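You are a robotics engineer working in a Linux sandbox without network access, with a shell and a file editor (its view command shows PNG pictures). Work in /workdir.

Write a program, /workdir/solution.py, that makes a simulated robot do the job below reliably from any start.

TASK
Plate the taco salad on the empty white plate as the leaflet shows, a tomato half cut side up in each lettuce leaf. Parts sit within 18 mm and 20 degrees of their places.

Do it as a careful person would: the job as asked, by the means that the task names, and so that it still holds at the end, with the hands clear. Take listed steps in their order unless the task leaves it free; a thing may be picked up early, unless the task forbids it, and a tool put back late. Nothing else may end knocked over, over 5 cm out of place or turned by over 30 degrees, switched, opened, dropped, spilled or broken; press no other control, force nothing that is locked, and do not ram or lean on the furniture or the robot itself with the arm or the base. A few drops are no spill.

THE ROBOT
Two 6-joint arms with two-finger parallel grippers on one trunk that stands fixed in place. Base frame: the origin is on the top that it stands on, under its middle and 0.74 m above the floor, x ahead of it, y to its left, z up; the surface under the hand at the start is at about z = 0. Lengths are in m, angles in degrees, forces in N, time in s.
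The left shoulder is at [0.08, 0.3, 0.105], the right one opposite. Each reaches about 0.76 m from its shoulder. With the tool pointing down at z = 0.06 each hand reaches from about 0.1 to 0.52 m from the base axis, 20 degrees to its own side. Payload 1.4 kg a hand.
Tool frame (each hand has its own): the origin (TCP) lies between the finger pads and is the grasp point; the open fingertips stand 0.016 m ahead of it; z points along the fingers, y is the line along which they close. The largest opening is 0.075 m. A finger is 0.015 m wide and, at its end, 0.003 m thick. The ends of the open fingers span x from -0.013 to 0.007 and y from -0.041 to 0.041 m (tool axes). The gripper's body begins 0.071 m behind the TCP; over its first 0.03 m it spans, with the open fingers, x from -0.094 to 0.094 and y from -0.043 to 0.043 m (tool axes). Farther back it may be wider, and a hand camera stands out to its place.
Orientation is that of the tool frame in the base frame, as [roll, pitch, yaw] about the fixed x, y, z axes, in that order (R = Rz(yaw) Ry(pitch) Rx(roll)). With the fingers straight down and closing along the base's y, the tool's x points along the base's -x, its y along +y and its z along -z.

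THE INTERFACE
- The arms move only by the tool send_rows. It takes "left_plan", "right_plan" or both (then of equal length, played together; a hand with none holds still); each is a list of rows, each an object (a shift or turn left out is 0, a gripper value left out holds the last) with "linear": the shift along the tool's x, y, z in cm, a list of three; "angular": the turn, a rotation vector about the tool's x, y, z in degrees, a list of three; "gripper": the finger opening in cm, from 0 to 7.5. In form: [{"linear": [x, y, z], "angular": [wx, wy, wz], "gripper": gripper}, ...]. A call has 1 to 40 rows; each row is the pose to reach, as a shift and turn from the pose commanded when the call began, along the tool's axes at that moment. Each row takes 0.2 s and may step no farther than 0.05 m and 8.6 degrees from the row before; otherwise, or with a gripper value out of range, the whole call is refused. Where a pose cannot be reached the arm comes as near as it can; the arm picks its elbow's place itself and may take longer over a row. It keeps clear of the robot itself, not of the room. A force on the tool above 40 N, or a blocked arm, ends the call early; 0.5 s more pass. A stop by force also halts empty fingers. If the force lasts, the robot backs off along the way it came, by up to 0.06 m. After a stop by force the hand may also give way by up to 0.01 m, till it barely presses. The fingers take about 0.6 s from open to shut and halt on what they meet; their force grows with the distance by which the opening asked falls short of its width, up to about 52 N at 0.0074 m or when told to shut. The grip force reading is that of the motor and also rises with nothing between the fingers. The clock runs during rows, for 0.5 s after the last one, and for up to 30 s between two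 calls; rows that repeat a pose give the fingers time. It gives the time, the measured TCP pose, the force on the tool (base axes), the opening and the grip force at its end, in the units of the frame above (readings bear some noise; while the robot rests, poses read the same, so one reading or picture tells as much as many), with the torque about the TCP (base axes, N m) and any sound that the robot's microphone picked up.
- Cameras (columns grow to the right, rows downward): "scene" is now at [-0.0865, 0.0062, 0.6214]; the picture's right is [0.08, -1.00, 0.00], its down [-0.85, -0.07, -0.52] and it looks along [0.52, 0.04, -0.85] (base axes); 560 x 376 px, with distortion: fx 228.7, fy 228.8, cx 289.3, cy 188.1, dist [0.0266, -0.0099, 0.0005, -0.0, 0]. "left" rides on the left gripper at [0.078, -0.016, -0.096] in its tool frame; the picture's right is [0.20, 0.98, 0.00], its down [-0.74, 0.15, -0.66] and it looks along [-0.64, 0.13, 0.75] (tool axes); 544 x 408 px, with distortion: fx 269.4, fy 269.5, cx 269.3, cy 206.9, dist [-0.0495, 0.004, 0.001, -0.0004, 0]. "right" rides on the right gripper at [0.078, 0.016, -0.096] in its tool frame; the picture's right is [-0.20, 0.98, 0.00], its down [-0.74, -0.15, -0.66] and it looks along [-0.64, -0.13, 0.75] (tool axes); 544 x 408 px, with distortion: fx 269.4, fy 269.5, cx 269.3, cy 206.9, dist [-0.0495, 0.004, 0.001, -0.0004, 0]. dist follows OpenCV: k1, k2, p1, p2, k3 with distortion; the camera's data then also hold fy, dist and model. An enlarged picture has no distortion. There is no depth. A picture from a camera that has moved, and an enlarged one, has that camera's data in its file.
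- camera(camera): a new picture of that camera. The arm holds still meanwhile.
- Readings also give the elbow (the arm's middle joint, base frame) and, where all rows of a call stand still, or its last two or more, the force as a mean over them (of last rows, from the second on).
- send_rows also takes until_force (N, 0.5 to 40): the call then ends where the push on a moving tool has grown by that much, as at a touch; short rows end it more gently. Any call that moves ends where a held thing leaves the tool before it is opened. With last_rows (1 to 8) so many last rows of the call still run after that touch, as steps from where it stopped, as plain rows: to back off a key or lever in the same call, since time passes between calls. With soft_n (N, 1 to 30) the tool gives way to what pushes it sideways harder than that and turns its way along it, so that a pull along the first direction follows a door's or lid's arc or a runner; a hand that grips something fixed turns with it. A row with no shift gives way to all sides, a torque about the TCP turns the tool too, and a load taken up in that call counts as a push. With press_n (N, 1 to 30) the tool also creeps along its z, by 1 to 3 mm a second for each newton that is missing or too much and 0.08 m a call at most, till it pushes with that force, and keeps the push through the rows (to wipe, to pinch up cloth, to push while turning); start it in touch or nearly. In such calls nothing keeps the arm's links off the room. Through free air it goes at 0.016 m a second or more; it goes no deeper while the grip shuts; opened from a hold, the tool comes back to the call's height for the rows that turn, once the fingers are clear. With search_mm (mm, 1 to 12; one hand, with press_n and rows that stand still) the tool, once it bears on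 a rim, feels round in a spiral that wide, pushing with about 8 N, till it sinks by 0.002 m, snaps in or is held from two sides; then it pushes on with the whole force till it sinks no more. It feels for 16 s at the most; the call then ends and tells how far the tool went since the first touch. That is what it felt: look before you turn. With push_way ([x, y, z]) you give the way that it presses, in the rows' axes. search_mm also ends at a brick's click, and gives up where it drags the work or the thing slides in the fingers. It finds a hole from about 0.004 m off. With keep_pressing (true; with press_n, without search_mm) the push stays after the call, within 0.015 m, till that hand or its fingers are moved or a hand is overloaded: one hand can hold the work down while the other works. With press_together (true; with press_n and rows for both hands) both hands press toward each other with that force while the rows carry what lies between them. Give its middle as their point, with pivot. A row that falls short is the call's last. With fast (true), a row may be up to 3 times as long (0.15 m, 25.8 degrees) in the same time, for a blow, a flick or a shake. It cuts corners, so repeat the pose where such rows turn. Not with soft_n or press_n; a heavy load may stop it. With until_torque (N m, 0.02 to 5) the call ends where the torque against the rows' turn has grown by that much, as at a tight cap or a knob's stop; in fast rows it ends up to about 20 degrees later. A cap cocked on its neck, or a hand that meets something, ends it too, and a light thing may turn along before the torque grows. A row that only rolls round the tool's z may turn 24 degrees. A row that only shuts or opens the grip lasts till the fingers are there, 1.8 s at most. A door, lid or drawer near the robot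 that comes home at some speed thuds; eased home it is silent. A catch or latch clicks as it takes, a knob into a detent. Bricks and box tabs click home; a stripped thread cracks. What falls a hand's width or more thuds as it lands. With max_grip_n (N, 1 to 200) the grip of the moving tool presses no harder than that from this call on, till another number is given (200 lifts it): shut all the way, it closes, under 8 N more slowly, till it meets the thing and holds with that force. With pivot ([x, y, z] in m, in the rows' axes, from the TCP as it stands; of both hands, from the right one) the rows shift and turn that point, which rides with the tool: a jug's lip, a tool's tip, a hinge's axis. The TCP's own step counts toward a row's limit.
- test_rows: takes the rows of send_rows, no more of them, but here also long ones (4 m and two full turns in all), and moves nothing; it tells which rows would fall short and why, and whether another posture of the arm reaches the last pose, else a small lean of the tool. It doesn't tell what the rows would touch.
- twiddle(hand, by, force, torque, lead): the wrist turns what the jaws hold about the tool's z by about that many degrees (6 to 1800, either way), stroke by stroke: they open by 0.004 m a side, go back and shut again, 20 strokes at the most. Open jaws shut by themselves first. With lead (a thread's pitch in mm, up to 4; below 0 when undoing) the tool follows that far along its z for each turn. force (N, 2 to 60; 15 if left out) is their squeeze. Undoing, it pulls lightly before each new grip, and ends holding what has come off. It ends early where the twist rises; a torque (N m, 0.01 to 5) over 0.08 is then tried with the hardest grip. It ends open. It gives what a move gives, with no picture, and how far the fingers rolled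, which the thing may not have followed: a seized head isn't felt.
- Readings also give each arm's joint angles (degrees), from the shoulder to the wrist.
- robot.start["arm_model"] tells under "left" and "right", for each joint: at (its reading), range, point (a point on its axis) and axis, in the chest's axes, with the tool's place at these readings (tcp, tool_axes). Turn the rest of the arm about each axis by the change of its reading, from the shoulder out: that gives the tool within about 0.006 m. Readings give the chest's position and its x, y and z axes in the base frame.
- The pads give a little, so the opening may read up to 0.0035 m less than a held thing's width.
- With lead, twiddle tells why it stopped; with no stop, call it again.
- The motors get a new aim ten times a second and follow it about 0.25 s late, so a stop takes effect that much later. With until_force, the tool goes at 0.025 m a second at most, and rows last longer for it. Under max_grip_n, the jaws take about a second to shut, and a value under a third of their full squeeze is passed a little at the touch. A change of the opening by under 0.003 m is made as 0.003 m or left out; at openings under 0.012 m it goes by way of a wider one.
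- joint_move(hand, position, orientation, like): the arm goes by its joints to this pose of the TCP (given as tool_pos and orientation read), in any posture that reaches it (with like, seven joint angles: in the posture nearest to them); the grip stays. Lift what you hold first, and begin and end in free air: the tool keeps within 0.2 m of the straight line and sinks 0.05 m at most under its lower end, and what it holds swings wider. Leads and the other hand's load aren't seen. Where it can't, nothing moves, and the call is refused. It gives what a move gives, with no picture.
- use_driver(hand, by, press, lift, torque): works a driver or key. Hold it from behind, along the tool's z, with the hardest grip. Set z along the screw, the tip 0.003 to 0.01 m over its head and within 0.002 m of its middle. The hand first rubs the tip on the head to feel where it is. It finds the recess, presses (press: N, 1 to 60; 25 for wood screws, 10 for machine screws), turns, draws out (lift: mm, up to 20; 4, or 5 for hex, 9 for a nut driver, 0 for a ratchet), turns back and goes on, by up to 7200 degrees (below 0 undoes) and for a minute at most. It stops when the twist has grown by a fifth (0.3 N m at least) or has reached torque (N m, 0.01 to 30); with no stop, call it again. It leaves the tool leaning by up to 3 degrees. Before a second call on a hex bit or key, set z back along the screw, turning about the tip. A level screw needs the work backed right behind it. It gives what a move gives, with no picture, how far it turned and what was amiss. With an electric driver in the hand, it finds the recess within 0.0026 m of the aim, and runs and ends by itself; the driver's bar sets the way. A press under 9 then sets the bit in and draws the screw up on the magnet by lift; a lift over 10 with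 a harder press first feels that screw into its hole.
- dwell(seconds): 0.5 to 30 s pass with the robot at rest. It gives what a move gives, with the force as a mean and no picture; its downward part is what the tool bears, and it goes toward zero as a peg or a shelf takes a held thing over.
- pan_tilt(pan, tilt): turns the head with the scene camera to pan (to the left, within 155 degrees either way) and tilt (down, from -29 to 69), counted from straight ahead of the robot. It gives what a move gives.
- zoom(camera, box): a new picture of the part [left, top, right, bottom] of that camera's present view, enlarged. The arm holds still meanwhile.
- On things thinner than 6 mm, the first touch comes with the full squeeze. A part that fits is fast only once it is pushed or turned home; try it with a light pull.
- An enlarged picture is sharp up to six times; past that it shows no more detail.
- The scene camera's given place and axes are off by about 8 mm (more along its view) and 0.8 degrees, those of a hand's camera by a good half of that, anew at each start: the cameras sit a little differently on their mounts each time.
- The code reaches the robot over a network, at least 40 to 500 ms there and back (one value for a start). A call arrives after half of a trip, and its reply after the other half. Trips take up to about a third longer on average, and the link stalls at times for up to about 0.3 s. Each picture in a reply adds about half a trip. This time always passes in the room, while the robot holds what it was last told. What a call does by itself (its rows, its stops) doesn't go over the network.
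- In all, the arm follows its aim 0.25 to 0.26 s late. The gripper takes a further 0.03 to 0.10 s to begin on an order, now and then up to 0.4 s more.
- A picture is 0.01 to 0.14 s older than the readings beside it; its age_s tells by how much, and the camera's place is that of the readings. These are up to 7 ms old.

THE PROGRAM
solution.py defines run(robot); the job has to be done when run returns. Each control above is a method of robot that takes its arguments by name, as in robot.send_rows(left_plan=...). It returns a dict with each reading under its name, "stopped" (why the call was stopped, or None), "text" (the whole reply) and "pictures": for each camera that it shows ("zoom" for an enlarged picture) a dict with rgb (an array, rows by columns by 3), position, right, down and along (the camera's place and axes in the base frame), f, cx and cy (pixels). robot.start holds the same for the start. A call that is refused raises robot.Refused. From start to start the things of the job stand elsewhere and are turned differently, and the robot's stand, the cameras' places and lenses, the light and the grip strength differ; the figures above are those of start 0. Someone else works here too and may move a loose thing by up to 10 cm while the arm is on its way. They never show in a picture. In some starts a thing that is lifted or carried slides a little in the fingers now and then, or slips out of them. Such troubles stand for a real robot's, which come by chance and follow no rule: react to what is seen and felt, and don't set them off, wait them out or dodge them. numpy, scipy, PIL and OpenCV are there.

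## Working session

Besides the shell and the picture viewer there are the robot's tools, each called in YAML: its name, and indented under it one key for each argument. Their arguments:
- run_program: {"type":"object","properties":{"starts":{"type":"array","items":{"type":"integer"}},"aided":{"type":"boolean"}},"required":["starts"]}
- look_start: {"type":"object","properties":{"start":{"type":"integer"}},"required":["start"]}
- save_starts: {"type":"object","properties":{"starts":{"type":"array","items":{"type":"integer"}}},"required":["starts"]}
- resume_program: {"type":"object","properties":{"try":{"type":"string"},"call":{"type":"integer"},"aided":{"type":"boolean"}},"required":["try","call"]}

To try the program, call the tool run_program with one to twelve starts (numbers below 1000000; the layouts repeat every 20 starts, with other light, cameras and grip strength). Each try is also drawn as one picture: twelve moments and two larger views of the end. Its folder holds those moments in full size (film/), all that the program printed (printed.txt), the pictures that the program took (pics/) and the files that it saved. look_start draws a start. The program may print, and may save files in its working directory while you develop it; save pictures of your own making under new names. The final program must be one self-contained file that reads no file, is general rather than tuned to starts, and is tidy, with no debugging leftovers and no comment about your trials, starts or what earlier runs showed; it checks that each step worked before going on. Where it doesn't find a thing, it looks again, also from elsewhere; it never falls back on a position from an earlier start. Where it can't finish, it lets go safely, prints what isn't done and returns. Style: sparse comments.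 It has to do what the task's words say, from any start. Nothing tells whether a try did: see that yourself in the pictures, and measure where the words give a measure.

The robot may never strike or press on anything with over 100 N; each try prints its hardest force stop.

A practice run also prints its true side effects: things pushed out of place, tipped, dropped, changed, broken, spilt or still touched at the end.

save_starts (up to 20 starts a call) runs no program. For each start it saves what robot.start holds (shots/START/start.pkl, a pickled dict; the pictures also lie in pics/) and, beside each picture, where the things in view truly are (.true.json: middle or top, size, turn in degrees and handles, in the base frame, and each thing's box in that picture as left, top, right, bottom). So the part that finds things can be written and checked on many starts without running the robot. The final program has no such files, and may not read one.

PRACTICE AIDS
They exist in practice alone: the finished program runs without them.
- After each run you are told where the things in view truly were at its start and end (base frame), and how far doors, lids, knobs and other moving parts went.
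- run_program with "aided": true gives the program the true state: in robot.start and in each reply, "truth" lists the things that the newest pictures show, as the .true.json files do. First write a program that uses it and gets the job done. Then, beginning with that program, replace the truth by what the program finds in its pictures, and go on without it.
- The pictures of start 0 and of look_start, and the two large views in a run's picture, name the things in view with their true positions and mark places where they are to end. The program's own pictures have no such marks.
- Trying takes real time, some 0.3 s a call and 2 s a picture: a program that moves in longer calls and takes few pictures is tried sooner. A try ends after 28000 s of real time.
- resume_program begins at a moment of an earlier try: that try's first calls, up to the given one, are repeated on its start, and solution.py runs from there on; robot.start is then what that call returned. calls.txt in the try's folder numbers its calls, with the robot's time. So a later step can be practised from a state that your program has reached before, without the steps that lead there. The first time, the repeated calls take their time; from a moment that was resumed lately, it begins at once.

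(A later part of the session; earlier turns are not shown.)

```bash
cd /workdir; cat src/a_base.py src/b_arm.py
```

```text
"""Plates the taco salad as the leaflet shows."""
import contextlib

import cv2
import numpy as np
from scipy.ndimage import map_coordinates
from scipy.optimize import least_squares
from scipy.spatial.transform import Rotation

DEG = np.pi / 180
UP = np.array([0.0, 0.0, 1.0])
DOWN = np.diag([-1.0, 1.0, -1.0])


# ---------------------------------------------------------------- geometry

def rot(vector):
    vector = np.asarray(vector, float)
    if vector.ndim == 1:
        return cv2.Rodrigues(vector)[0]
    return Rotation.from_rotvec(vector).as_matrix()


def rotvec(matrix):
    return Rotation.from_matrix(matrix).as_rotvec()


def rot_z(angle):
    return rot(np.multiply.outer(angle, UP))


def pose(R=None, p=(0.0, 0.0, 0.0)):
    R, p = np.eye(3) if R is None else R, np.asarray(p, float)
    T = np.zeros(np.broadcast_shapes(R.shape[:-2], p.shape[:-1]) + (4, 4))
    T[..., :3, :3], T[..., :3, 3], T[..., 3, 3] = R, p, 1.0
    return T


def inv(T):
    return np.linalg.inv(T)


def apply(T, points):
    moved = points @ T[..., :3, :3].swapaxes(-1, -2)
    return moved + (T[:3, 3] if T.ndim == 2 else T[..., None, :3, 3])


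def shifted(T, by):
    return pose(p=by) @ T


def nudged(T, x):
    """T shifted by x[:3] and turned about its own origin by x[3:6], both in base axes."""
    return pose(rot(x[..., 3:6]) @ T[:3, :3], T[:3, 3] + x[..., :3])


def wrap(angle, period=2 * np.pi):
    return (angle + period / 2) % period - period / 2


def heading(angle):
    return np.stack([np.cos(angle), np.sin(angle), np.zeros_like(angle)], -1)


def swing(axis):
    """The shortest turn that takes the vertical to this axis."""
    across = np.cross(UP, axis)
    size = np.linalg.norm(across, axis=-1, keepdims=True)
    return across / np.maximum(size, 1e-9) * np.arctan2(size, axis[..., 2:])


def tilt_of(T):
    return np.arccos(np.clip(T[..., 2, 2], -1, 1))


def yaw_of(T):
    R = rot(-swing(T[:3, 2])) @ T[:3, :3]
    return np.arctan2(R[1, 0], R[0, 0])


def levelled(T):
    return pose(rot_z(yaw_of(T)), T[:3, 3])


def turn_from(T, poses):
    return 0.0 if T is None else np.linalg.norm(rotvec(poses[..., :3, :3] @ T[:3, :3].T), axis=-1)


def gap(a, b):
    """The distance between two poses, seen from above."""
    return np.linalg.norm(a[:2, 3] - b[:2, 3])


def ring(a, z, b=None, count=48):
    t = np.linspace(0, 2 * np.pi, count, endpoint=False)
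    return np.stack([a * np.cos(t), (a if b is None else b) * np.sin(t), np.full(count, z)], 1)


class View:
    """A picture with its camera's lens and pose."""

    def __init__(self, picture, white=None):
        self.rgb, self.white = picture['rgb'], white
        self.size = np.array(self.rgb.shape[1::-1])
        self.focal = np.array([picture['f'], picture.get('fy', picture['f'])])
        self.centre = np.array([picture['cx'], picture['cy']])
        self.dist = np.array(picture.get('dist', np.zeros(5)), float)
        axes = np.array([picture['right'], picture['down'], picture['along']]).T
        self.given = self.T = pose(rot(rotvec(axes)), picture['position'])
        self.blocked = np.zeros(self.rgb.shape[:2], bool)

    def flat(self, points, T=None):
        """Base-frame points on the camera's image plane at unit depth."""
        T = self.T if T is None else T
        local = (points - T[:3, 3]) @ T[:3, :3]
        return local[..., :2] / np.maximum(local[..., 2:], 0.01)

    def project(self, points, T=None):
        xy = self.flat(points, T)
        x, y = xy[..., 0], xy[..., 1]
        r2 = np.minimum(x * x + y * y, 2.5)
        k1, k2, p1, p2, k3 = self.dist
        radial = 1 + r2 * (k1 + r2 * (k2 + r2 * k3))
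        bent = np.stack([x * radial + 2 * p1 * x * y + p2 * (r2 + 2 * x * x),
                         y * radial + 2 * p2 * x * y + p1 * (r2 + 2 * y * y)], -1)
        return bent * self.focal + self.centre

    def unbend(self, pixels):
        xy = (np.asarray(pixels, float).reshape(-1, 1, 2) - self.centre) / self.focal
        return cv2.undistortPoints(xy, np.eye(3), self.dist)[:, 0]

    def rays(self, pixels):
        xy = self.unbend(pixels)
        return np.c_[xy, np.ones(len(xy))] @ self.T[:3, :3].T

    def on_level(self, pixels, z):
        rays = self.rays(pixels)
        return self.T[:3, 3] + rays * (z - self.T[2, 3]) / np.minimum(rays[:, 2:], -0.02)

    def box(self, points):
        pixels = self.project(points)
        low = np.clip(pixels.min(0), 0, self.size - 40)
        return [int(edge) for edge in (*low, *np.clip(pixels.max(0), low + 40, self.size))]

    def cover(self, points):
        """The pixels that the convex hull of these points covers."""
        mask = np.zeros(self.rgb.shape[:2], np.uint8)
        pixels = np.clip(self.project(points), -8000, 8000).round().astype(np.int32)
        return cv2.fillConvexPoly(mask, cv2.convexHull(pixels), 1).astype(bool)


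# -------------------------------------------------------------- kinematics

class Chain:
    """Forward and closed-form inverse kinematics of one arm."""

    USED = [0, 1, 3, 4, 5, 6]
    SQUARE = np.array([0, 0, 90, 90, 90, 0]) * DEG

    def __init__(self, start, side):
        model = start['arm_model'][side]
        chest = pose(np.array(start['chest axes']).T, start['chest position'])
        self.at = np.radians(model['at'])[self.USED]
        self.limits = np.radians(model['range'])[self.USED]
        self.points = apply(chest, np.array(model['point'])[self.USED])
        axes = np.array(model['axis'])[self.USED] @ chest[:3, :3].T
        self.axes = axes / np.linalg.norm(axes, axis=1, keepdims=True)
        self.tool = chest @ pose(rot(rotvec(np.array(model['tool_axes']).T)), model['tcp'])

        links = self.links(self.SQUARE)
        points = np.array([apply(T, p) for T, p in zip(links, self.points)])
        axes = np.array([T[:3, :3] @ a for T, a in zip(links, self.axes)])
        self.signs = np.sign(axes.sum(1))
        self.base = points[0] * [1, 1, 0]
        wrist = np.array([points[5, 0], points[5, 1], points[4, 2]])
        self.wrist = apply(inv(links[-1] @ self.tool), wrist)
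        plane = [complex(p[0] - self.base[0], p[2]) for p in (*points[1:4], wrist)]
        self.shoulder, (self.upper, self.fore, self.last) = plane[0], np.diff(plane)

    def links(self, q):
        T, result = np.eye(4), []
        for R, p in zip(rot(self.axes * (q - self.at)[:, None]), self.points):
            T = T @ pose(R, p - R @ p)
            result.append(T)
        return result

    def forward(self, q):
        return self.links(q)[-1] @ self.tool

    def azimuth(self, T):
        w = T[..., :3, :3] @ self.wrist + T[..., :3, 3] - self.base
        return np.arctan2(w[..., 1], w[..., 0])

    def inverse(self, T):
        w = T[..., :3, :3] @ self.wrist + T[..., :3, 3] - self.base
        azimuth = np.arctan2(w[..., 1], w[..., 0])
        R = rot_z(-azimuth) @ T[..., :3, :3] @ DOWN
        pitch = np.arctan2(R[..., 0, 2], R[..., 2, 2])
        sway = -np.arcsin(np.clip(R[..., 1, 2], -1, 1))
        roll = np.arctan2(R[..., 1, 0], R[..., 1, 1])
        span = np.hypot(w[..., 0], w[..., 1]) + 1j * w[..., 2] - self.last * np.exp(-1j * pitch) - self.shoulder
        a, b = abs(self.upper), abs(self.fore)
        bend = np.arccos(np.clip((abs(span) ** 2 - a * a - b * b) / (2 * a * b), -1, 1))
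        lift = np.angle(self.upper * (a + b * np.exp(-1j * bend)) / span)
        elbow = bend - np.angle(self.upper / self.fore)
        turns = np.stack([azimuth, lift, elbow, pitch - lift - elbow, sway, roll], -1)
        return self.SQUARE + self.signs * turns

    def margin(self, q):
        return np.minimum(q - self.limits[:, 0], self.limits[:, 1] - q).min(-1)


# -------------------------------------------------------------------- arms

class Trouble(Exception):
    pass


def finger_points(opening, side):
    sections = [(0.016, -0.008, 0.006, 0.003), (0.006, -0.014, 0.007, 0.0042), (-0.004, -0.02, 0.007, 0.0054),
                (-0.016, -0.027, 0.008, 0.007), (-0.026, -0.033, 0.009, 0.0105), (-0.036, -0.039, 0.01, 0.014),
                (-0.047, -0.045, 0.011, 0.018), (-0.06, -0.052, 0.014, 0.023)]
    return np.array([[x, side * (opening / 2 + out), z] for z, back, front, thick in sections
                     for x, out in ((back, 0), (back, thick), ((back + front) / 2, thick), (front, thick), (front, 0))])


RAIL = np.array([[x, y, -0.071] for x in np.linspace(-0.09, 0.016, 5) for y in (-0.06, 0, 0.06)])
BODY = np.vstack([RAIL] + [[[x, y, z] for y in (-0.032, 0, 0.032)]
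                           for x, z in ((0.066, -0.08), (0.1, -0.1), (-0.125, -0.15), (-0.16, -0.15))])


def rows_for(poses, shift, turn):
    """How many rows of this length each step between these poses takes."""
    steps = inv(poses[:-1]) @ poses[1:]
    return np.maximum(np.linalg.norm(steps[:, :3, 3], axis=1) / shift, turn_from(np.eye(4), steps) / turn)


class Head:
    """The scene camera."""

    def __init__(self, robot):
        self.robot, self.seat, self.white, self.view = robot, np.eye(4), None, None

    def look(self):
        self.view = View(self.robot.camera(camera='scene')['pictures']['scene'], self.white)
        self.view.T = self.view.given @ self.seat
        return self.view

    def zoom(self, points):
        view = View(self.robot.zoom(camera='scene', box=self.view.box(points))['pictures']['zoom'], self.white)
        view.T = self.view.given @ self.seat @ inv(self.view.given) @ view.given
        return view


class Arm:
    """One arm. Poses given to it and read from it are true ones, by its calibration."""

    def __init__(self, robot, side):
        self.robot, self.side = robot, side
        self.chain = Chain(robot.start, side)
        self.outward = np.sign(self.chain.base[1])
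        self.offsets, self.errors = np.zeros(6), []
        self.take(robot.start)
        self.aim = self.read
        self.lens = View(robot.start['pictures'][side])
        self.mount = self.lens.T = inv(self.read) @ self.lens.given
        self.seat, self.white = np.eye(4), None
        self.reserve = 4 * DEG
        self.parked = False

    def take(self, reply):
        R = Rotation.from_euler('xyz', reply[self.side + '_orientation'], degrees=True).as_matrix()
        self.read = pose(R, reply[self.side + '_tool_pos'])
        self.width, self.squeeze = reply[self.side + '_gripper_width'], reply[self.side + '_grasp_force']
        self.reply = reply  #D

    def true_pose(self, read, offsets):
        q = self.chain.inverse(read)
        return self.chain.forward(q + offsets) @ inv(self.chain.forward(q)) @ read

    def error_at(self, T):
        """What the calibration is off by here, going by the errors seen nearby."""
        return sum((np.multiply.outer(np.exp(-((T[..., :2, 3] - spot) ** 2).sum(-1) / 0.2 ** 2), error)
                    for spot, error in self.errors), np.zeros(3))

    def correct(self, error):
        """Notes that the hand is this far from where it was reckoned."""
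        self.errors.append((self.true_pose(self.read, self.offsets)[:2, 3], error))

    def reckon(self, read):
        T = self.true_pose(read, self.offsets)
        return shifted(T, self.error_at(T))

    @property
    def tool(self):
        return self.reckon(self.read)

    def settle(self):
        """Waits till the arm has stopped swaying."""
        for _ in range(5):
            before = self.read
            self.take(self.robot.dwell(seconds=0.5))
            if np.linalg.norm((self.read - before)[:3, 3]) < 0.0015:
                return

    def look(self, points=None):
        """A view from the hand, enlarged on these points if any are given."""
        self.settle()
        if points is None:
            picture = self.robot.camera(camera=self.side)['pictures'][self.side]
        else:
            box = self.lens.box(apply(inv(self.tool @ self.seat), points))
            picture = self.robot.zoom(camera=self.side, box=box)['pictures']['zoom']
        view = View(picture, self.white)
        view.T = self.tool @ self.seat @ inv(self.read) @ view.given
        if self.white is not None:
            own = view.cover(apply(self.tool, RAIL))
            for side in (-1, 1):
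                own |= view.cover(apply(self.tool, finger_points(self.width, side)))
            dark = (blurred(view.rgb, 0.8) / self.white).max(2) < 0.3
            view.blocked = grown(grown(own, view.focal[0] / 40) & dark, view.focal[0] / 130)
        return view

    def slack(self, T):
        """How far the wrist and the elbow, and how far all joints, stay from their limits. A straight arm sways."""
        q = self.chain.inverse(shifted(T, -self.error_at(T)))
        stretch = np.minimum(self.chain.limits[3, 1] - np.maximum(q[..., 3], q[..., 3] - self.offsets[3] - DEG),
                             (q[..., 2] - 20 * DEG) / 3) - self.reserve
        rest = np.minimum(self.chain.margin(q), self.chain.margin(q - self.offsets)) - 3 * DEG
        return stretch, np.minimum(stretch, rest)

    def leaned(self, T):
        """The poses T, leaned outward just as far as the wrist needs to reach them."""
        result = T.reshape(-1, 4, 4).copy()
        for _ in range(110):
            short = self.slack(result)[0] < 0
            if not short.any():
                break
            axis = heading(self.chain.azimuth(result[short]) - np.pi / 2)
            result[short, :3, :3] = rot(axis * DEG / 2) @ result[short, :3, :3]
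        return result.reshape(T.shape)

    def between(self, A, B):
        """Close-set poses from A to B, along a line that keeps off the arm's foot."""
        t = np.linspace(0, 1, 60)
        ends = []
        for T in (A, B):
            x, y, z = T[:3, 3] - self.chain.base
            local = pose(rot_z(-np.arctan2(y, x)) @ T[:3, :3] @ DOWN)
            ends.append(np.r_[np.arctan2(y, x), np.hypot(x, y), z, yaw_of(local), swing(local[:3, 2])])
        (a0, r0, z0), (a1, r1, z1) = ends[0][:3], ends[1][:3]
        mix = ends[0] + np.outer(t, ends[1] - ends[0])
        sweep = np.clip(abs(a1 - a0), 1e-4, 3.0)
        radius = r0 * r1 * np.sin(sweep) / (r0 * np.sin(t * sweep) + r1 * np.sin((1 - t) * sweep))
        radius = np.maximum(radius, min(r0, r1, 0.26))
        R = rot_z(mix[:, 0]) @ rot(mix[:, 4:]) @ rot_z(mix[:, 3]) @ DOWN
        return pose(R, self.chain.base + heading(mix[:, 0]) * radius[:, None] + np.outer(mix[:, 2], UP))

    def rows(self, poses):
        return [{'linear': (T[:3, 3] * 100).tolist(), 'angular': np.degrees(rotvec(T[:3, :3])).tolist()}
                for T in inv(self.aim) @ np.array(poses)]

    def send(self, poses, grip=None, **options):
        """Plays these poses, given as the motors read them. Tells whether all were played."""
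        for first in range(0, len(poses), 40):
            rows = self.rows(poses[first:first + 40])
            if grip is not None:
                rows = [dict(row, gripper=float(np.clip(grip * 100, 0, 7.5))) for row in rows]
            reply = self.robot.send_rows(**{self.side + '_plan': rows}, **options)
            self.take(reply)
            if reply['stopped'] or 'out of reach' in reply['text']:
                log('  SHORT', [line for line in reply['text'].split('\n') if 'out of reach' in line])  #D
                self.aim = self.read
                return False
            self.aim = poses[first + len(rows) - 1]
        return True

    def trace(self, goals):
        """Close-set poses through these goals, and the joints' readings at them."""
        starts = (self.reckon(self.aim), *goals)
        path = self.leaned(np.concatenate([self.between(A, B) for A, B in zip(starts, goals)]))
        error = self.error_at(shifted(path, -self.error_at(path)))
        return path, self.chain.inverse(shifted(path, -error)) - self.offsets

    def reaches(self, *goals):
        """Whether the arm gets through these poses without meeting the robot."""
        q = self.trace(goals)[1]
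        rows = self.rows([self.chain.forward(row) for row in q[np.linspace(0, len(q) - 1, 36).astype(int)]])
        return 'fall short' not in self.robot.test_rows(**{self.side + '_plan': rows})['text']

    def move(self, *goals, speed=0.2, grip=None):
        """Goes through these poses with a soft start and stop. Tells whether it got there."""
        path, q = self.trace(goals)
        elbow = np.abs(np.diff(q[:, 2])) / np.sin(q[1:, 2].clip(0.3, np.pi / 2)) / (0.8 * speed)
        along = np.r_[0, np.cumsum(np.maximum(rows_for(path, 0.2 * speed, 7.5 * DEG), elbow) + 1e-9)]
        self.parked = False
        for count in range(int(along[-1]) + 3, 2 * int(along[-1]) + 20):
            pace = np.minimum(1, np.minimum(0.4 * (np.arange(count) + 1), 0.25 * (count - np.arange(count))))
            marks = np.cumsum(pace) / pace.sum() * along[-1]
            joints = np.stack([np.interp(marks, along, joint) for joint in q.T], 1)
            poses = np.array([self.aim] + [self.chain.forward(row) for row in joints])
            if rows_for(poses, 0.049, 8.4 * DEG).max() < 1:
                break
        return self.send(poses[1:], grip)

    def approach(self, goal, back):
        """Comes slowly onto the goal, taking out the error that shows at a stop shortly before it."""
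        near = shifted(goal, back)
        if not self.move(near, speed=0.1):
            return False
        self.settle()
        miss = self.tool[:3, 3] - near[:3, 3]
        log('  miss', miss * 1e3, np.degrees(rotvec(self.tool[:3, :3] @ near[:3, :3].T)), level=2)  #D
        if turn_from(near, self.tool) > 8 * DEG:
            self.reserve += 2 * DEG
            return False
        if np.linalg.norm(miss) > 0.018 or not self.move(shifted(goal, -miss), speed=0.04):
            return False
        rest = self.tool[:3, 3] - goal[:3, 3]
        log('  at', rest * 1e3, self.reply[self.side + '_contact_force'], self.reply['stopped'], level=2)  #D
        if np.abs(rest).max() > 0.0025:
            self.move(shifted(goal, -miss - np.clip(rest, -0.004, 0.004)), speed=0.04)
            log('  miss', miss * 1e3, rest * 1e3, 'then', (self.tool[:3, 3] - goal[:3, 3]) * 1e3)  #D
        return True

    def grip(self, opening, force=None):
        self.send([self.aim], opening, **({'max_grip_n': force} if force else {}))

    def shut(self, force, most):
        """Shuts the fingers with this force, and anew if they come to press with more than the most allowed."""
        for wider in (0.007, 0.0105, 0.014, 0.008):
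            self.grip(0.0, force)
            if self.squeeze < most or self.width < 0.002:
                return True
            log('  too hard', self.squeeze, self.width)  #D
            self.grip(self.width + wider)
        return False

    def folded(self, azimuth, radius=0.17):
        """A pose over the table with the hand turned sideways, so that it stands out least."""
        return pose(rot_z(azimuth - self.outward * np.pi / 2) @ DOWN,
                    self.chain.base + radius * heading(azimuth) + 0.15 * UP)
```

```bash
cd /workdir; cat src/f_plan.py src/g_main.py
```

```text
# ---------------------------------------------------------------- planning

# The leaflet's steps: each part with its bearing from the plate's middle, counted from the far side.
STEPS = [[('bowl', None)],
         [('leaf', 0), ('leaf', 68), ('leaf', -68)],
         [('tomato', 0), ('tomato', 68), ('tomato', -68)],
         [('sour cream', -156), ('salsa', 156)],
         [('lime', 115), ('lime', -115)]]
CIRCLE = 0.091
FACING = {'bowl': -90 * DEG, 'leaf': 90 * DEG, 'lime': -90 * DEG}
PERIOD = {'bowl': 45 * DEG, 'leaf': 180 * DEG, 'lime': 360 * DEG}
FOOTPRINT = {'bowl': (0.059, 0.059), 'leaf': (0.0425, 0.023), 'lime': (0.023, 0.014), 'tomato': (0.0155, 0.0155),
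             'salsa': (0.0225, 0.0225), 'sour cream': (0.0225, 0.0225)}
WIDTH = {'bowl': 0.005, 'leaf': 0.046, 'lime': 0.042, 'tomato': 0.031, 'salsa': 0.045, 'sour cream': 0.045}
# The squeeze that is asked for and the most that may stay, in N.
SQUEEZE = {'bowl': (12, 60), 'leaf': (2.5, 12), 'lime': (3, 12), 'tomato': (2.5, 12),
           'salsa': (7, 25), 'sour cream': (7, 25)}
# How far a part may lean when it is set down, in degrees.
LEAN = {'bowl': 0, 'leaf': 12, 'lime': 8, 'tomato': 28, 'salsa': 3, 'sour cream': 3}
HAND_BALLS = np.array([[0, 0, 0, 0.025], [-0.004, 0, -0.06, 0.068], [0.071, 0, -0.1, 0.036], [-0.045, 0, -0.092, 0.081]])
NEVER = 1e3


def grasps(kind):
    """Tool poses in the part's frame, by style and spin; those of one style differ by the part's symmetry."""
    def grasp(spin, roll, pitch, point, depth):
        R = rot_z(spin * DEG) @ rot([roll * DEG, 0, 0]) @ rot([0, pitch * DEG, 0]) @ DOWN
        return pose(R, point + R @ [0.002, 0, depth - 0.016])

    pitches = (-30, -20, -10, 0, 10, 20, 30)
    if kind == 'bowl':
        return np.array([[grasp(valley + side * 90, side * roll, pitch, heading(valley * DEG) * 0.0485 + 0.019 * UP, 0.008)]
                         for valley in np.arange(22.5, 360, 45) for side in (-1, 1)
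                         for roll in (10, 20, 28) for pitch in pitches])
    if kind == 'lime':
        return np.array([[grasp(spin, roll, pitch, np.array([0, -0.0045, -0.004]), 0.004)]
                         for spin in (-90, 90) for roll in (-5, 0, 5) for pitch in (-55, -45, *pitches, 45, 55)])
    if kind == 'leaf':
        return np.array([[grasp(spin, roll, pitch, 0.01 * UP, 0.013) for spin in (0, 180)]
                         for roll in (-8, 0, 8) for pitch in pitches])
    if kind == 'tomato':
        return np.array([[grasp(spin, roll, pitch, 0.007 * UP, 0.0095) for spin in range(0, 360, 15)]
                         for roll in (-10, 0, 10) for pitch in (-50, -40, *pitches, 40, 50)])
    return np.array([[grasp(spin, roll, pitch, 0.005 * UP, 0.011) for spin in range(0, 360, 15)]
                     for roll in (-4, 0, 4) for pitch in pitches])


GRASPS = {kind: grasps(kind) for kind in STOCK}


class Planner:
    """Chooses grasps and set-down poses that the arms reach with room to spare."""

    def __init__(self, table, arms):
        self.table, self.arms = table, arms
        self.failed = []

    def avoid(self, arm, tool, cost):
        self.failed.append((arm, tool, cost))

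    def body_room(self, tools):
        """Roughly how far the hand stays from the head's post and the arms' feet."""
        balls, rooms = apply(tools, HAND_BALLS[:, :3]), []
        for start, way, radius in [(np.zeros(3), np.array([-0.16, 0, 0.6]), 0.03),
                                   *((arm.chain.base, 0.098 * UP, 0.062) for arm in self.arms)]:
            share = np.clip((balls - start) @ way / (way @ way), 0, 1)
            rooms.append(np.linalg.norm(balls - start - share[..., None] * way, axis=-1) - radius - HAND_BALLS[:, 3])
        return np.min(rooms, (0, -1))

    def wall_room(self, tools):
        """How far the hand stays from the wall behind the leaflet."""
        ahead = apply(inv(self.table.leaflet) @ tools, np.array([[-0.048, 0, -0.16], [0.0, 0, -0.06]]))[..., 0]
        return SHEET[2, 0] - 0.115 - ahead.max(-1)

    def way(self, arm, goal):
        """Poses that lead high over the table to this one, with the arm drawn in if the wall may be near."""
        stops = [shifted(T, UP * max(0, 0.125 - T[2, 3])) for T in (arm.tool, goal)]
        if self.table.leaflet is None or self.wall_room(arm.between(*stops)).min() < 0.01:
            stops[1:1] = [arm.folded(np.arctan2(*(T[:3, 3] - arm.chain.base)[1::-1])) for T in stops]
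        return [*stops, goal]

    def clearance(self, points, part, around):
        """How far these sets of points stay from all but this part; around is the pose that it has or gets."""
        table = self.table
        x, y, z = np.moveaxis(apply(inv(table.leaflet), points), -1, 0)
        least = np.maximum(0.48 * z - 0.88 * x - 0.012, np.abs(y) - 0.22)
        out = np.linalg.norm(points[..., :2] - table.plate[:2], axis=-1)
        least = np.minimum(least, np.maximum(np.abs(out - 0.142) - 0.004, z - 0.022))
        for other in table.parts:
            if other is not part and gap(other.T, around) < 0.26:
                a, b = FOOTPRINT[other.kind]
                x, y, _ = np.moveaxis((points - other.T[:3, 3]) @ rot_z(yaw_of(other.T)), -1, 0)
                size = np.hypot(x / a, y / b) + 1e-6
                aside = (size - 1) * size / (np.hypot(x / a ** 2, y / b ** 2) + 1e-6)
                if part and part.kind == 'tomato' and holds(other, around):
                    aside = np.abs(aside) - 0.002
                least = np.minimum(least, np.maximum(aside, z - other.points[:, 2].max()))
        return least.min(-1)

    def hand_room(self, tools, opening, part, around):
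        points = np.vstack([finger_points(opening, -1), finger_points(opening, 1), BODY])
        points = apply(tools, np.vstack([points, points[:80:2] - 0.025 * UP]))
        return np.minimum(self.clearance(points, part, around), points[:, 80:80 + len(BODY), 2].min(1) - 0.015)

    def costs(self, arm, tools, extra, opening, part, around, level, wanted):
        """The cost of each tool pose, from its reach, its tilt and the room round the hand."""
        slack = arm.slack(tools)[1]
        tips = apply(tools, np.array([[x, side * opening / 2, 0.016] for x in (-0.006, 0.005) for side in (-1, 1)]))
        cost = (extra + (np.arccos(-tools[:, 2, 2].clip(-1, 1)) / (22 * DEG)) ** 2 + NEVER * (slack < 0)
                + np.maximum(0, 1 - slack / (6 * DEG)) ** 2
                + (np.maximum(0, 0.012 - np.minimum(self.body_room(tools), self.wall_room(tools))) / 0.007) ** 2
                + (np.maximum(0, level + 0.003 - tips[..., 2].min(1)) / 0.002) ** 2)
        order = np.argsort(cost)
        cost[order[600:]] += NEVER
        order = order[cost[order] < NEVER]
        if len(order):
            room = self.hand_room(tools[order], opening, part, around)
            cost[order] += (np.maximum(0, wanted - room) / 0.0025) ** 2
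        return cost

    def set_down(self, arm, part, grasp, target, free, keep=None):
        """The cheapest way to stand the part on the target with this grasp: its cost and the tool's pose."""
        kind, width, lean = part.kind, WIDTH[part.kind], LEAN[part.kind]
        period = 15 * DEG if free or kind not in PERIOD else PERIOD[kind]
        spins = wrap(np.arange(round(2 * np.pi / period)) * period)
        leans = np.vstack([[0, 0, 0], *(ring(lean * DEG * share, 0, count=8) for share in (0.5, 1) if lean)])
        nudges = np.zeros((1, 3))
        if kind in ('leaf', 'lime') and not free:
            nudges = np.vstack([nudges, ring(0.0035, 0, count=8)]) @ target[:3, :3].T
        level = apply(target, SHAPES[kind])[:, 2].min()
        poses = resting(kind, pose(rot(leans) @ (target[:3, :3] @ rot_z(spins))[:, None], target[:3, 3]), level)
        poses = shifted(poses[:, :, None], nudges)
        extra = ({'bowl': 1.5, 'lime': 1.0}.get(kind, 0) * np.sqrt(np.abs(spins))[:, None, None] * (2 if kind == 'bowl' else 1)
                 + 1.5 * (np.linalg.norm(leans, axis=1)[:, None] / (max(lean, 1) * DEG)) ** 2
                 + 0.7 * nudges.any(1)).ravel()
        tools = poses.reshape(-1, 4, 4) @ grasp
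        cost = self.costs(arm, tools, extra + turn_from(keep, tools), width + 0.007, part, target, level, 0.005)
        return cost.min(), tools[cost.argmin()]

    def transfer(self, arm, part, target, free=False, keep=None):
        """The cheapest way for this arm to bring the part to the target: its cost and the tool's pose at the pick."""
        styles = GRASPS[part.kind]
        tools = (part.T @ styles).reshape(-1, 4, 4)
        extra = turn_from(keep, tools) + sum(cost * np.exp(-(turn_from(T, tools) / 0.35) ** 2)
                                             for which, T, cost in self.failed if which is arm and gap(T, part.T) < 0.07)
        if part.kind == 'bowl':
            lean = np.abs((styles[:, 0, :3, 1] @ UP)) / DEG
            extra = extra + 1.0 * (styles[:, 0, 0, 3] > 0) + ((lean - 10) / 10) ** 2
        picks = self.costs(arm, tools, extra, WIDTH[part.kind] + 0.011, part, part.T,
                           part.points[:, 2].min(), 0.006).reshape(styles.shape[:2])
        best = (NEVER, None)
        for style in np.argsort(picks.min(1)):
            if picks[style].min() < best[0]:
                grasp = styles[style, picks[style].argmin()]
                cost = picks[style].min() + self.set_down(arm, part, grasp, target, free)[0]
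                if cost < best[0]:
                    best = (cost, part.T @ grasp)
        return best

    def halfway(self, part, target):
        """A free spot that both arms reach, before the plate or on it."""
        table = self.table
        grid = np.array([[x, y, 0.0] for x in np.arange(-0.3, 0.11, 0.015) for y in np.arange(-0.15, 0.151, 0.015)])
        size, out = max(FOOTPRINT[part.kind]), np.linalg.norm(grid, axis=1)
        keep = (out < 0.125 - min(FOOTPRINT[part.kind]) - 0.005) | (out > 0.15 + size) & (grid[:, 0] < 0)
        spots, on_plate = apply(table.layout, grid[keep]), out[keep] < 0.13
        room = np.array([min([gap(other.T, pose(p=spot)) - max(FOOTPRINT[other.kind]) for other in table.parts
                              if other is not part] + [np.linalg.norm(spot) - 0.08]) for spot in spots])
        far = np.max([np.abs(np.linalg.norm(spots - arm.chain.base, axis=1) - 0.32) for arm in self.arms], 0)
        cost = (far / 0.08) ** 2 + (np.maximum(0, size + 0.03 - room) / 0.015) ** 2 + 1.0 * on_plate
        best = cost.argmin()
        return resting(part.kind, pose(target[:3, :3], spots[best]), FLOOR * on_plate[best])

    def route(self, arm, part, start, end):
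        """Poses that carry the part low, and round the bowl, from above one tool pose to above another."""
        grasp = inv(part.T) @ start
        stops = [start, end]
        for bowl in (other for other in self.table.parts if other.kind == 'bowl' and other is not part):
            direct = arm.between(start, end)
            if np.linalg.norm(direct[:, :2, 3] - bowl.T[:2, 3], axis=1).min() < 0.08:
                ways = np.array([start[:2, 3], end[:2, 3], arm.chain.base[:2]]) - bowl.T[:2, 3]
                way = [1, 1, 0.2] @ (ways / np.linalg.norm(ways, axis=1, keepdims=True))
                stops.insert(1, pose(direct[40, :3, :3], bowl.T[:3, 3] + 0.13 * np.r_[way / np.linalg.norm(way), 0]))
        shape = apply(inv(grasp), SHAPES[part.kind][::4])
        for height in (0.04, 0.052, 0.075):
            raised = [shifted(T, UP * (height - apply(T, shape)[:, 2].min())) for T in stops]
            path = arm.leaned(np.concatenate([arm.between(A, B)[2::3] for A, B in zip(raised, raised[1:])]))
            if all(min(self.clearance(apply(T, shape), part, T), self.hand_room(T[None], arm.width, part, T)[0]) > 0.007
                   for T in path):
                break
        return raised


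# ----------------------------------------------------------------- the job

MOST_TRIES = 5


def name_of(place):
    kind, bearing = place
    return kind if bearing is None else f'{kind} at {bearing} degrees'


class Cook:
    def __init__(self, robot):
        self.robot = robot
        self.head = Head(robot)
        self.arms = [Arm(robot, side) for side in ('left', 'right')]
        self.table = Table(self.head)
        self.planner = Planner(self.table, self.arms)
        self.tries = {place: 0 for step in STEPS for place in step}
        self.passed = set()

    def park(self):
        """Swings the arms aside, out of the head's sight and out of each other's way."""
        for arm in self.arms:
            for _ in range(3):
                if not arm.parked:
                    arm.parked = arm.move(*self.planner.way(arm, arm.folded(arm.outward * 110 * DEG, 0.28)), grip=0.075)
                if not arm.parked:
                    front = arm.folded(-arm.outward * 0.7, 0.25)
                    arm.move(shifted(arm.tool, 0.3 * (front - arm.tool)[:3, 3] * [1, 1, 0]), speed=0.08)
            if not arm.parked:
                raise Trouble(f'the {arm.side} arm is blocked')

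    def find_setting(self):
        """Finds the plate and the leaflet."""
        table = self.table
        for pan, tilt in ((8, 54), (-20, 50), (35, 50), (8, 40)):
            self.robot.pan_tilt(pan=pan, tilt=tilt)
            view = self.head.look()
            table.plate = find_plate(view)
            table.leaflet = None if table.plate is None else find_leaflet(view, table.plate)
            if table.leaflet is not None:
                self.head.white = plate_colour(view, table.plate)
                return
        raise Trouble('the plate or the leaflet was not found')

    def view_plate(self, arm):
        """Views of the plate from the hand and from the head, taken while the plate stood still."""
        table = self.table
        for _ in range(4):
            x, y, _ = table.plate - arm.chain.base
            shots = []
            for roll, back, height in ((-1.2, 0.07, 0.1), (0.0, 0.08, 0.11), (1.2, 0.07, 0.1), (0.3, 0.075, 0.075)):
                yaw = np.arctan2(y, x) + roll * arm.outward
                tool = pose(rot_z(yaw) @ DOWN, table.plate - back * heading(yaw) + height * UP)
                arm.move(*(self.planner.way(arm, tool) if arm.parked else [tool]))
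                shots.append((arm.look(), arm.read))
            self.park()
            moved = table.follow_plate(self.head.look())
            overview = self.head.zoom(ring(0.17, 0.02) + table.plate)
            if max(moved, table.follow_plate(overview)) < 0.008:
                arm.white = np.mean([plate_colour(view, table.plate) for view, _ in shots], 0)
                return arm, shots, overview
        raise Trouble('the plate does not stand still')

    def prepare(self):
        table = self.table
        self.park()
        self.find_setting()
        calibrate(self.head, [self.view_plate(arm) for arm in self.arms])
        table.follow_plate(self.head.look())
        found = find_leaflet(self.head.view, table.plate)
        table.leaflet = table.leaflet if found is None else found
< truncated lines 268-274 >
...s:
            side = arm.outward
            to_plate = arm.chain.azimuth(pose(DOWN, table.plate))
            for azimuth, out in ((to_plate, 0.42), (to_plate, 0.2), (-1.2 * side, 0.2), (-0.3 * side, 0.25),
                                 (-0.2 * side, 0.42), (0.3 * side, 0.4), (0.4 * side, 0.2), (1.1 * side, 0.2)):
                tool = arm.leaned(pose(rot_z(azimuth) @ DOWN, arm.chain.base + out * heading(azimuth) + 0.13 * UP))
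                room = min(planner.hand_room(tool[None], 0.075, None, tool)[0], planner.wall_room(tool))
                if kind in table.missing() and room > 0.02:
                    arm.move(*planner.way(arm, tool))
                    table.detect([Matcher(arm.look(), tool[:3, 3] * [1, 1, 0])])
            self.park()

    def target(self, place):
        """The pose that the leaflet shows for this place; a tomato's is the middle of the leaf that lies there."""
        kind, bearing = place
        angle = (bearing or 0) * DEG
        out = 0 if bearing is None else CIRCLE
        T = self.table.layout @ pose(rot_z(angle + FACING.get(kind, 0)), out * heading(angle))
        leaf = self.occupant(('leaf', bearing), 1.5) if kind == 'tomato' else None
        if leaf:
            return resting(kind, pose(T[:3, :3], leaf.T[:3, 3]), FLOOR + LEAF_FLOOR)
        return resting(kind, T, FLOOR)

    def fault(self, part, place):
        """How far the part is from this place, as a share of what is allowed."""
        target = self.target(place)
        turn = wrap(yaw_of(part.T) - yaw_of(target), PERIOD[part.kind]) if part.kind in ('leaf', 'lime') else 0.0
        return max(gap(part.T, target) / 0.018, abs(turn) / (20 * DEG), tilt_of(part.T) / (32 * DEG))

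    def occupant(self, place, leeway=None):
        leeway = leeway or (0.82 if place in self.passed or self.tries[place] > 1.9 else 0.62)
        return next((part for part in self.table.parts
                     if part.kind == place[0] and self.fault(part, place) < leeway), None)

    def open_places(self):
        """The places still to be filled in the first step that has any."""
        self.passed |= {place for place in self.tries if self.occupant(place)}
        for step in STEPS:
            places = [place for place in step if not self.occupant(place) and self.tries[place] < MOST_TRIES]
            if places:
                return places
        return []

    def choose(self, places):
        """The next move: the place, the part, the arm, and the spot to stop at if it can't go straight there."""
        table, transfer = self.table, self.planner.transfer
        settled = [self.occupant(place, None if tries < MOST_TRIES else 2) for place, tries in self.tries.items()]
        pairs = [(place, part, self.target(place)) for place in places for part in table.parts
                 if part.kind == place[0] and part not in settled]
        pairs = ([pair for pair in pairs if gap(pair[1].T, pair[2]) < 0.04]
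                 or [pair for pair in pairs if table.on_plate(pair[1].T)] or pairs)
        options = [(transfer(arm, part, target)[0] + 8 * gap(part.T, target), place, part, arm, None)
                   for place, part, target in pairs for arm in self.arms]
        direct = min((option[0] for option in options), default=0)
        for part, (place, _, target) in {pair[1]: pair for pair in pairs}.items():
            if direct > (NEVER if part.stops else 6) and part.stops < 4:
                spot = self.planner.halfway(part, target)
                options += [(transfer(arm, part, spot, True)[0] + 4.5 + 8 * gap(part.T, target), place, part, arm, spot)
                            for arm in self.arms]
        log('options', [(round(o[0], 1), o[1][1], o[3].side[0], o[4] is not None) for o in sorted(options, key=lambda o: o[0])[:2]])  #D
        return min(options, key=lambda option: option[0])[1:] if options else None

    def grasp_in_reach(self, arm, part, target, free, keep):
        """The cheapest tool pose on the part at which the arm stays clear of the robot."""
        for _ in range(12):
            cost, tool = self.planner.transfer(arm, part, target, free, keep)
            if cost > 80:
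                break
            if self.planner.body_room(tool) > 0.04 or arm.reaches(*self.way_above(arm, tool), tool):
                return tool
            log('  refused', round(cost, 1), round(self.planner.body_room(tool) * 1e3))  #D
            self.planner.avoid(arm, tool, 100)
        raise Trouble(f'no grasp on the {part.kind} is in reach')

    def way_above(self, arm, tool):
        above = shifted(tool, 0.06 * UP)
        if arm.parked:
            return self.planner.way(arm, above)
        return [shifted(arm.tool, 0.02 * UP), shifted(above, 0.02 * UP), above]

    def hover(self, arm, part, tool):
        """Looks at the part from above this tool pose, and corrects the hand's reckoning by it."""
        if not arm.move(*self.way_above(arm, tool)):
            self.planner.avoid(arm, tool, 20)
            raise Trouble(f'the hand did not get above the {part.kind}')
        before = part.T
        matcher = Matcher(arm.look(part.surroundings(0.04)), part.T[:3, 3])
        seen = self.table.track(matcher, part, 0.012, close=True)
        log('  hover', part.kind, seen, part.verdict, 'shift', (part.T - before)[:3, 3] * 1e3, 'z', round(part.points[:, 2].min() * 1e3, 1), 'tilt', round(tilt_of(part.T) / DEG), truth_of(part))  #D
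        keep_view('hover', matcher.view, part, before, arm)  #D
        if seen is False or seen is None and not self.table.on_plate(part.T):
            self.planner.avoid(arm, tool, 3)
            raise Trouble(f'the {part.kind} is not where it was')
        error = (before - part.T)[:3, 3] * [1, 1, 0]
        arm.correct(error)
        part.T = shifted(part.T, error)

    def plan_pick(self, arm, part, target, free):
        """The tool's pose and opening for the grasp, checked by the hand's camera."""
        tool = self.grasp_in_reach(arm, part, target, free, None)
        for _ in range(3):
            self.hover(arm, part, tool)
            planned, tool = tool, self.grasp_in_reach(arm, part, target, free, tool)
            if gap(tool, arm.tool) < 0.035 and turn_from(planned, tool) < 25 * DEG:
                width = WIDTH[part.kind]
                room = self.planner.hand_room(tool[None], width + 0.011, part, part.T)[0]
                return tool, width + 2 * np.clip(room + 0.002, 0.004, 0.011)
        raise Trouble(f'the {part.kind} does not show clearly')

    def pick(self, arm, part, tool, opening):
        arm.move(shifted(tool, -0.04 * tool[:3, 2]), grip=opening, speed=0.1)
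        held = arm.approach(tool, -0.02 * tool[:3, 2]) and arm.shut(*SQUEEZE[part.kind])
        log('  shut', held, arm.width, arm.squeeze, 'tilt', slant(tool), 'opening', round(opening * 1e3), 'elbow', round(arm.chain.inverse(tool)[2] / DEG))  #D
        if not (held and gripping(arm, part)):
            self.planner.avoid(arm, tool, 3)
            raise Trouble(f'the fingers missed the {part.kind}')

    def in_hand(self, arm, part, grasp, view):
        """The grasp as the hand's camera shows it. Its distance from the camera is taken as known."""
        expected = arm.tool @ inv(grasp)
        matcher = Matcher(view, expected[:3, 3])
        sight = (expected - view.T)[:3, 3] / np.linalg.norm((expected - view.T)[:3, 3])
        loose = 0.12 if part.kind in PERIOD else 0.03

        def cost(poses):
            slid = (poses - expected)[:, :3, 3]
            return (matcher.misfit(part.kind, poses) + (slid @ sight / 0.006) ** 2
                    + 0.02 * np.log1p((slid ** 2).sum(1) / 0.003 ** 2) + 0.03 * (turn_from(expected, poses) / loose) ** 2)

        T = search(cost, expected, np.repeat([0.004, loose], 3))
        verdict = matcher.verdict(part.kind, T)
        log('  in hand', round(verdict, 2), arm.tool[:3, :3].T @ (T - expected)[:3, 3] * 1e3, np.degrees(arm.tool[:3, :3].T @ rotvec(T[:3, :3] @ expected[:3, :3].T)), arm.width, truth_of(Part(part.kind, T)))  #D
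        keep_view('hand', view, Part(part.kind, T), expected, arm)  #D
        return inv(T) @ arm.tool if verdict < 1.1 else grasp

    def carry(self, arm, part, end):
        """Brings the part to above this tool pose."""
        grasp = inv(part.T) @ arm.tool
        for speed in (0.15, 0.06):
            arrived = arm.move(*self.planner.route(arm, part, arm.tool, end), speed=speed)
            part.T = arm.tool @ inv(grasp)
            if not gripping(arm, part):
                raise Trouble(f'the {part.kind} slipped')
            if arrived:
                return
        raise Trouble(f'the arm was stopped with the {part.kind}')

    def align(self, arm, view):
        """Corrects the hand's reckoning and its view by the plate's rim. Tells whether the rim is where it should be."""
        plate = self.table.plate
        ahead = (PLATE_RIM + plate)[(PLATE_RIM + plate - view.T[:3, 3]) @ view.T[:3, 2] > 0.04]
        due = np.isfinite(sample(woodiness(view), view.project(ahead))).sum() if len(ahead) else 0
        fits = [match_rim(view, plate, arm.tool[:3, 3], *settings)
                for settings in (((0.004, 0.012), (14, 7, 3)), ((0.008, 0.015), (30, 14, 7, 3)))]
        counts = [len(edges[0]) for edges, _ in fits]
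        best = int(counts[1] > 1.2 * counts[0])
        error = fits[best][1][:3]
        log('  rim', counts, due, error * 1e3)  #D
        if counts[best] > max(18, 0.35 * due) and np.linalg.norm(error) < 0.03:
            arm.correct(error)
            view.T = shifted(view.T, error)
            return True
        return due < 30

    def put(self, arm, part, target, free):
        grasp, tool = inv(part.T) @ arm.tool, None
        for _ in range(4):
            planned, (cost, tool) = tool, self.planner.set_down(arm, part, grasp, target, free, tool)
            log('  set down', round(cost, 1), 'tilt', slant(tool), 'lean', round(tilt_of(tool @ inv(grasp)) / DEG), 'off', ((tool @ inv(grasp)) - target)[:3, 3] * 1e3, 'elbow', round(arm.chain.inverse(tool)[2] / DEG), level=1 if planned is not None else 2)  #D
            if cost > 80:
                raise Trouble(f'there is no way to set the {part.kind} down')
            if planned is not None and gap(tool, arm.tool) < 0.025 and turn_from(planned, tool) < 20 * DEG:
                break
            self.carry(arm, part, tool)
            view = arm.look()
            grasp = self.in_hand(arm, part, grasp, view)
            found = self.align(arm, view)
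            part.T = arm.tool @ inv(grasp)
            if not found and not free:
                raise Trouble('the plate is not where it was')
        self.lower(arm, part, shifted(tool, 0.001 * UP))
        part.T = resting(part.kind, levelled(part.T), apply(target, SHAPES[part.kind])[:, 2].min())
        self.let_go(arm)
        arm.move(shifted(arm.tool, 0.025 * UP), grip=0.075)
        view = arm.look()
        if self.align(arm, view):
            self.table.track(Matcher(view, part.T[:3, 3]), part, 0.005, close=True)
        log('  put', part.verdict, (part.T - target)[:3, 3] * 1e3, 'yaw', round(wrap(yaw_of(part.T) - yaw_of(target), np.pi) / DEG), 'tilt', round(tilt_of(part.T) / DEG), truth_of(part))  #D
        keep_view('put', view, part, target, arm)  #D

    def lower(self, arm, part, tool):
        """Comes down with the part onto this tool pose."""
        grasp = inv(part.T) @ arm.tool
        arm.move(shifted(tool, UP * (arm.tool[2, 3] - tool[2, 3])), speed=0.1)
        if not arm.approach(tool, 0.014 * UP) and gripping(arm, part) and arm.tool[2, 3] > tool[2, 3] + 0.006:
            arm.approach(tool, 0.014 * UP)
        part.T = arm.tool @ inv(grasp)
        if gripping(arm, part) and arm.tool[2, 3] > tool[2, 3] + 0.012:
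            raise Trouble(f'the {part.kind} did not come down')

    def let_go(self, arm):
        arm.grip(min(max(arm.width + 0.009, 0.016), 0.075))
        back = shifted(arm.tool, -0.025 * arm.tool[:3, 2])
        arm.move(back, shifted(back, 0.025 * UP), speed=0.08)

    def put_back(self, arm, part, start):
        """Returns a part that is still held to where it was taken from."""
        try:
            if gripping(arm, part):
                self.carry(arm, part, start)
                self.lower(arm, part, shifted(start, 0.001 * UP))
        except Trouble as trouble:
            print(trouble)

    def bring(self, place, part, arm, spot):
        """Moves the part to its place, or to this spot on the way."""
        table, free = self.table, spot is not None
        target = spot if free else self.target(place)
        tool, opening = self.plan_pick(arm, part, target, free)
        if self.occupant(place) is part:
            return
        self.tries[place] += 0 if free else 0.6
        riders = [(other, inv(part.T) @ other.T) for other in table.parts
                  if other.kind == 'tomato' and holds(part, other.T)]
        start = None
        try:
            self.pick(arm, part, tool, opening)
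            start = arm.tool
            for rider, _ in riders:
                table.parts.remove(rider)
            self.put(arm, part, target, free)
        except (Trouble, self.robot.Refused):
            if start is not None:
                self.put_back(arm, part, start)
            self.let_go(arm)
            raise
        finally:
            for rider, seat in riders * (start is not None):
                rider.T = part.T @ seat
                table.parts.append(rider)

    def work(self):
        self.prepare()
        for _ in range(50):
            self.park()
            self.table.survey()
            report(self)  #D
            places = self.open_places()
            if not places:
                return
            choice = self.choose(places)
            if choice is None:
                self.tries[places[0]] += 2
                self.search_by_hand(places[0][0])
                continue
            place, part, arm, spot = choice
            self.tries[place] += 0.4 if spot is None else 0.2
            part.stops += spot is not None
            try:
                self.bring(*choice)
            except (Trouble, self.robot.Refused) as trouble:
                print(f'{trouble}; looking again')
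                arm.errors.clear()


def gripping(arm, part):
    """Whether the opening is that of this part between the fingers."""
    width = WIDTH[part.kind]
    return max(width - 0.011, 0.0015) < arm.width < width + 0.004


def run(robot):
    robot = Spy(robot)  #D
    cook = Cook(robot)
    atexit.register(final, cook)  #D
    try:
        cook.work()
        undone = [name_of(place) for place in cook.tries if not cook.occupant(place, 1)]
        print('Not done: ' + ', '.join(undone) if undone else 'The taco salad is plated.')
    except (Trouble, robot.Refused) as trouble:
        print(f'The salad is not plated: {trouble}')
    with contextlib.suppress(Trouble, robot.Refused):
        cook.park()
    final(cook)  #D
```

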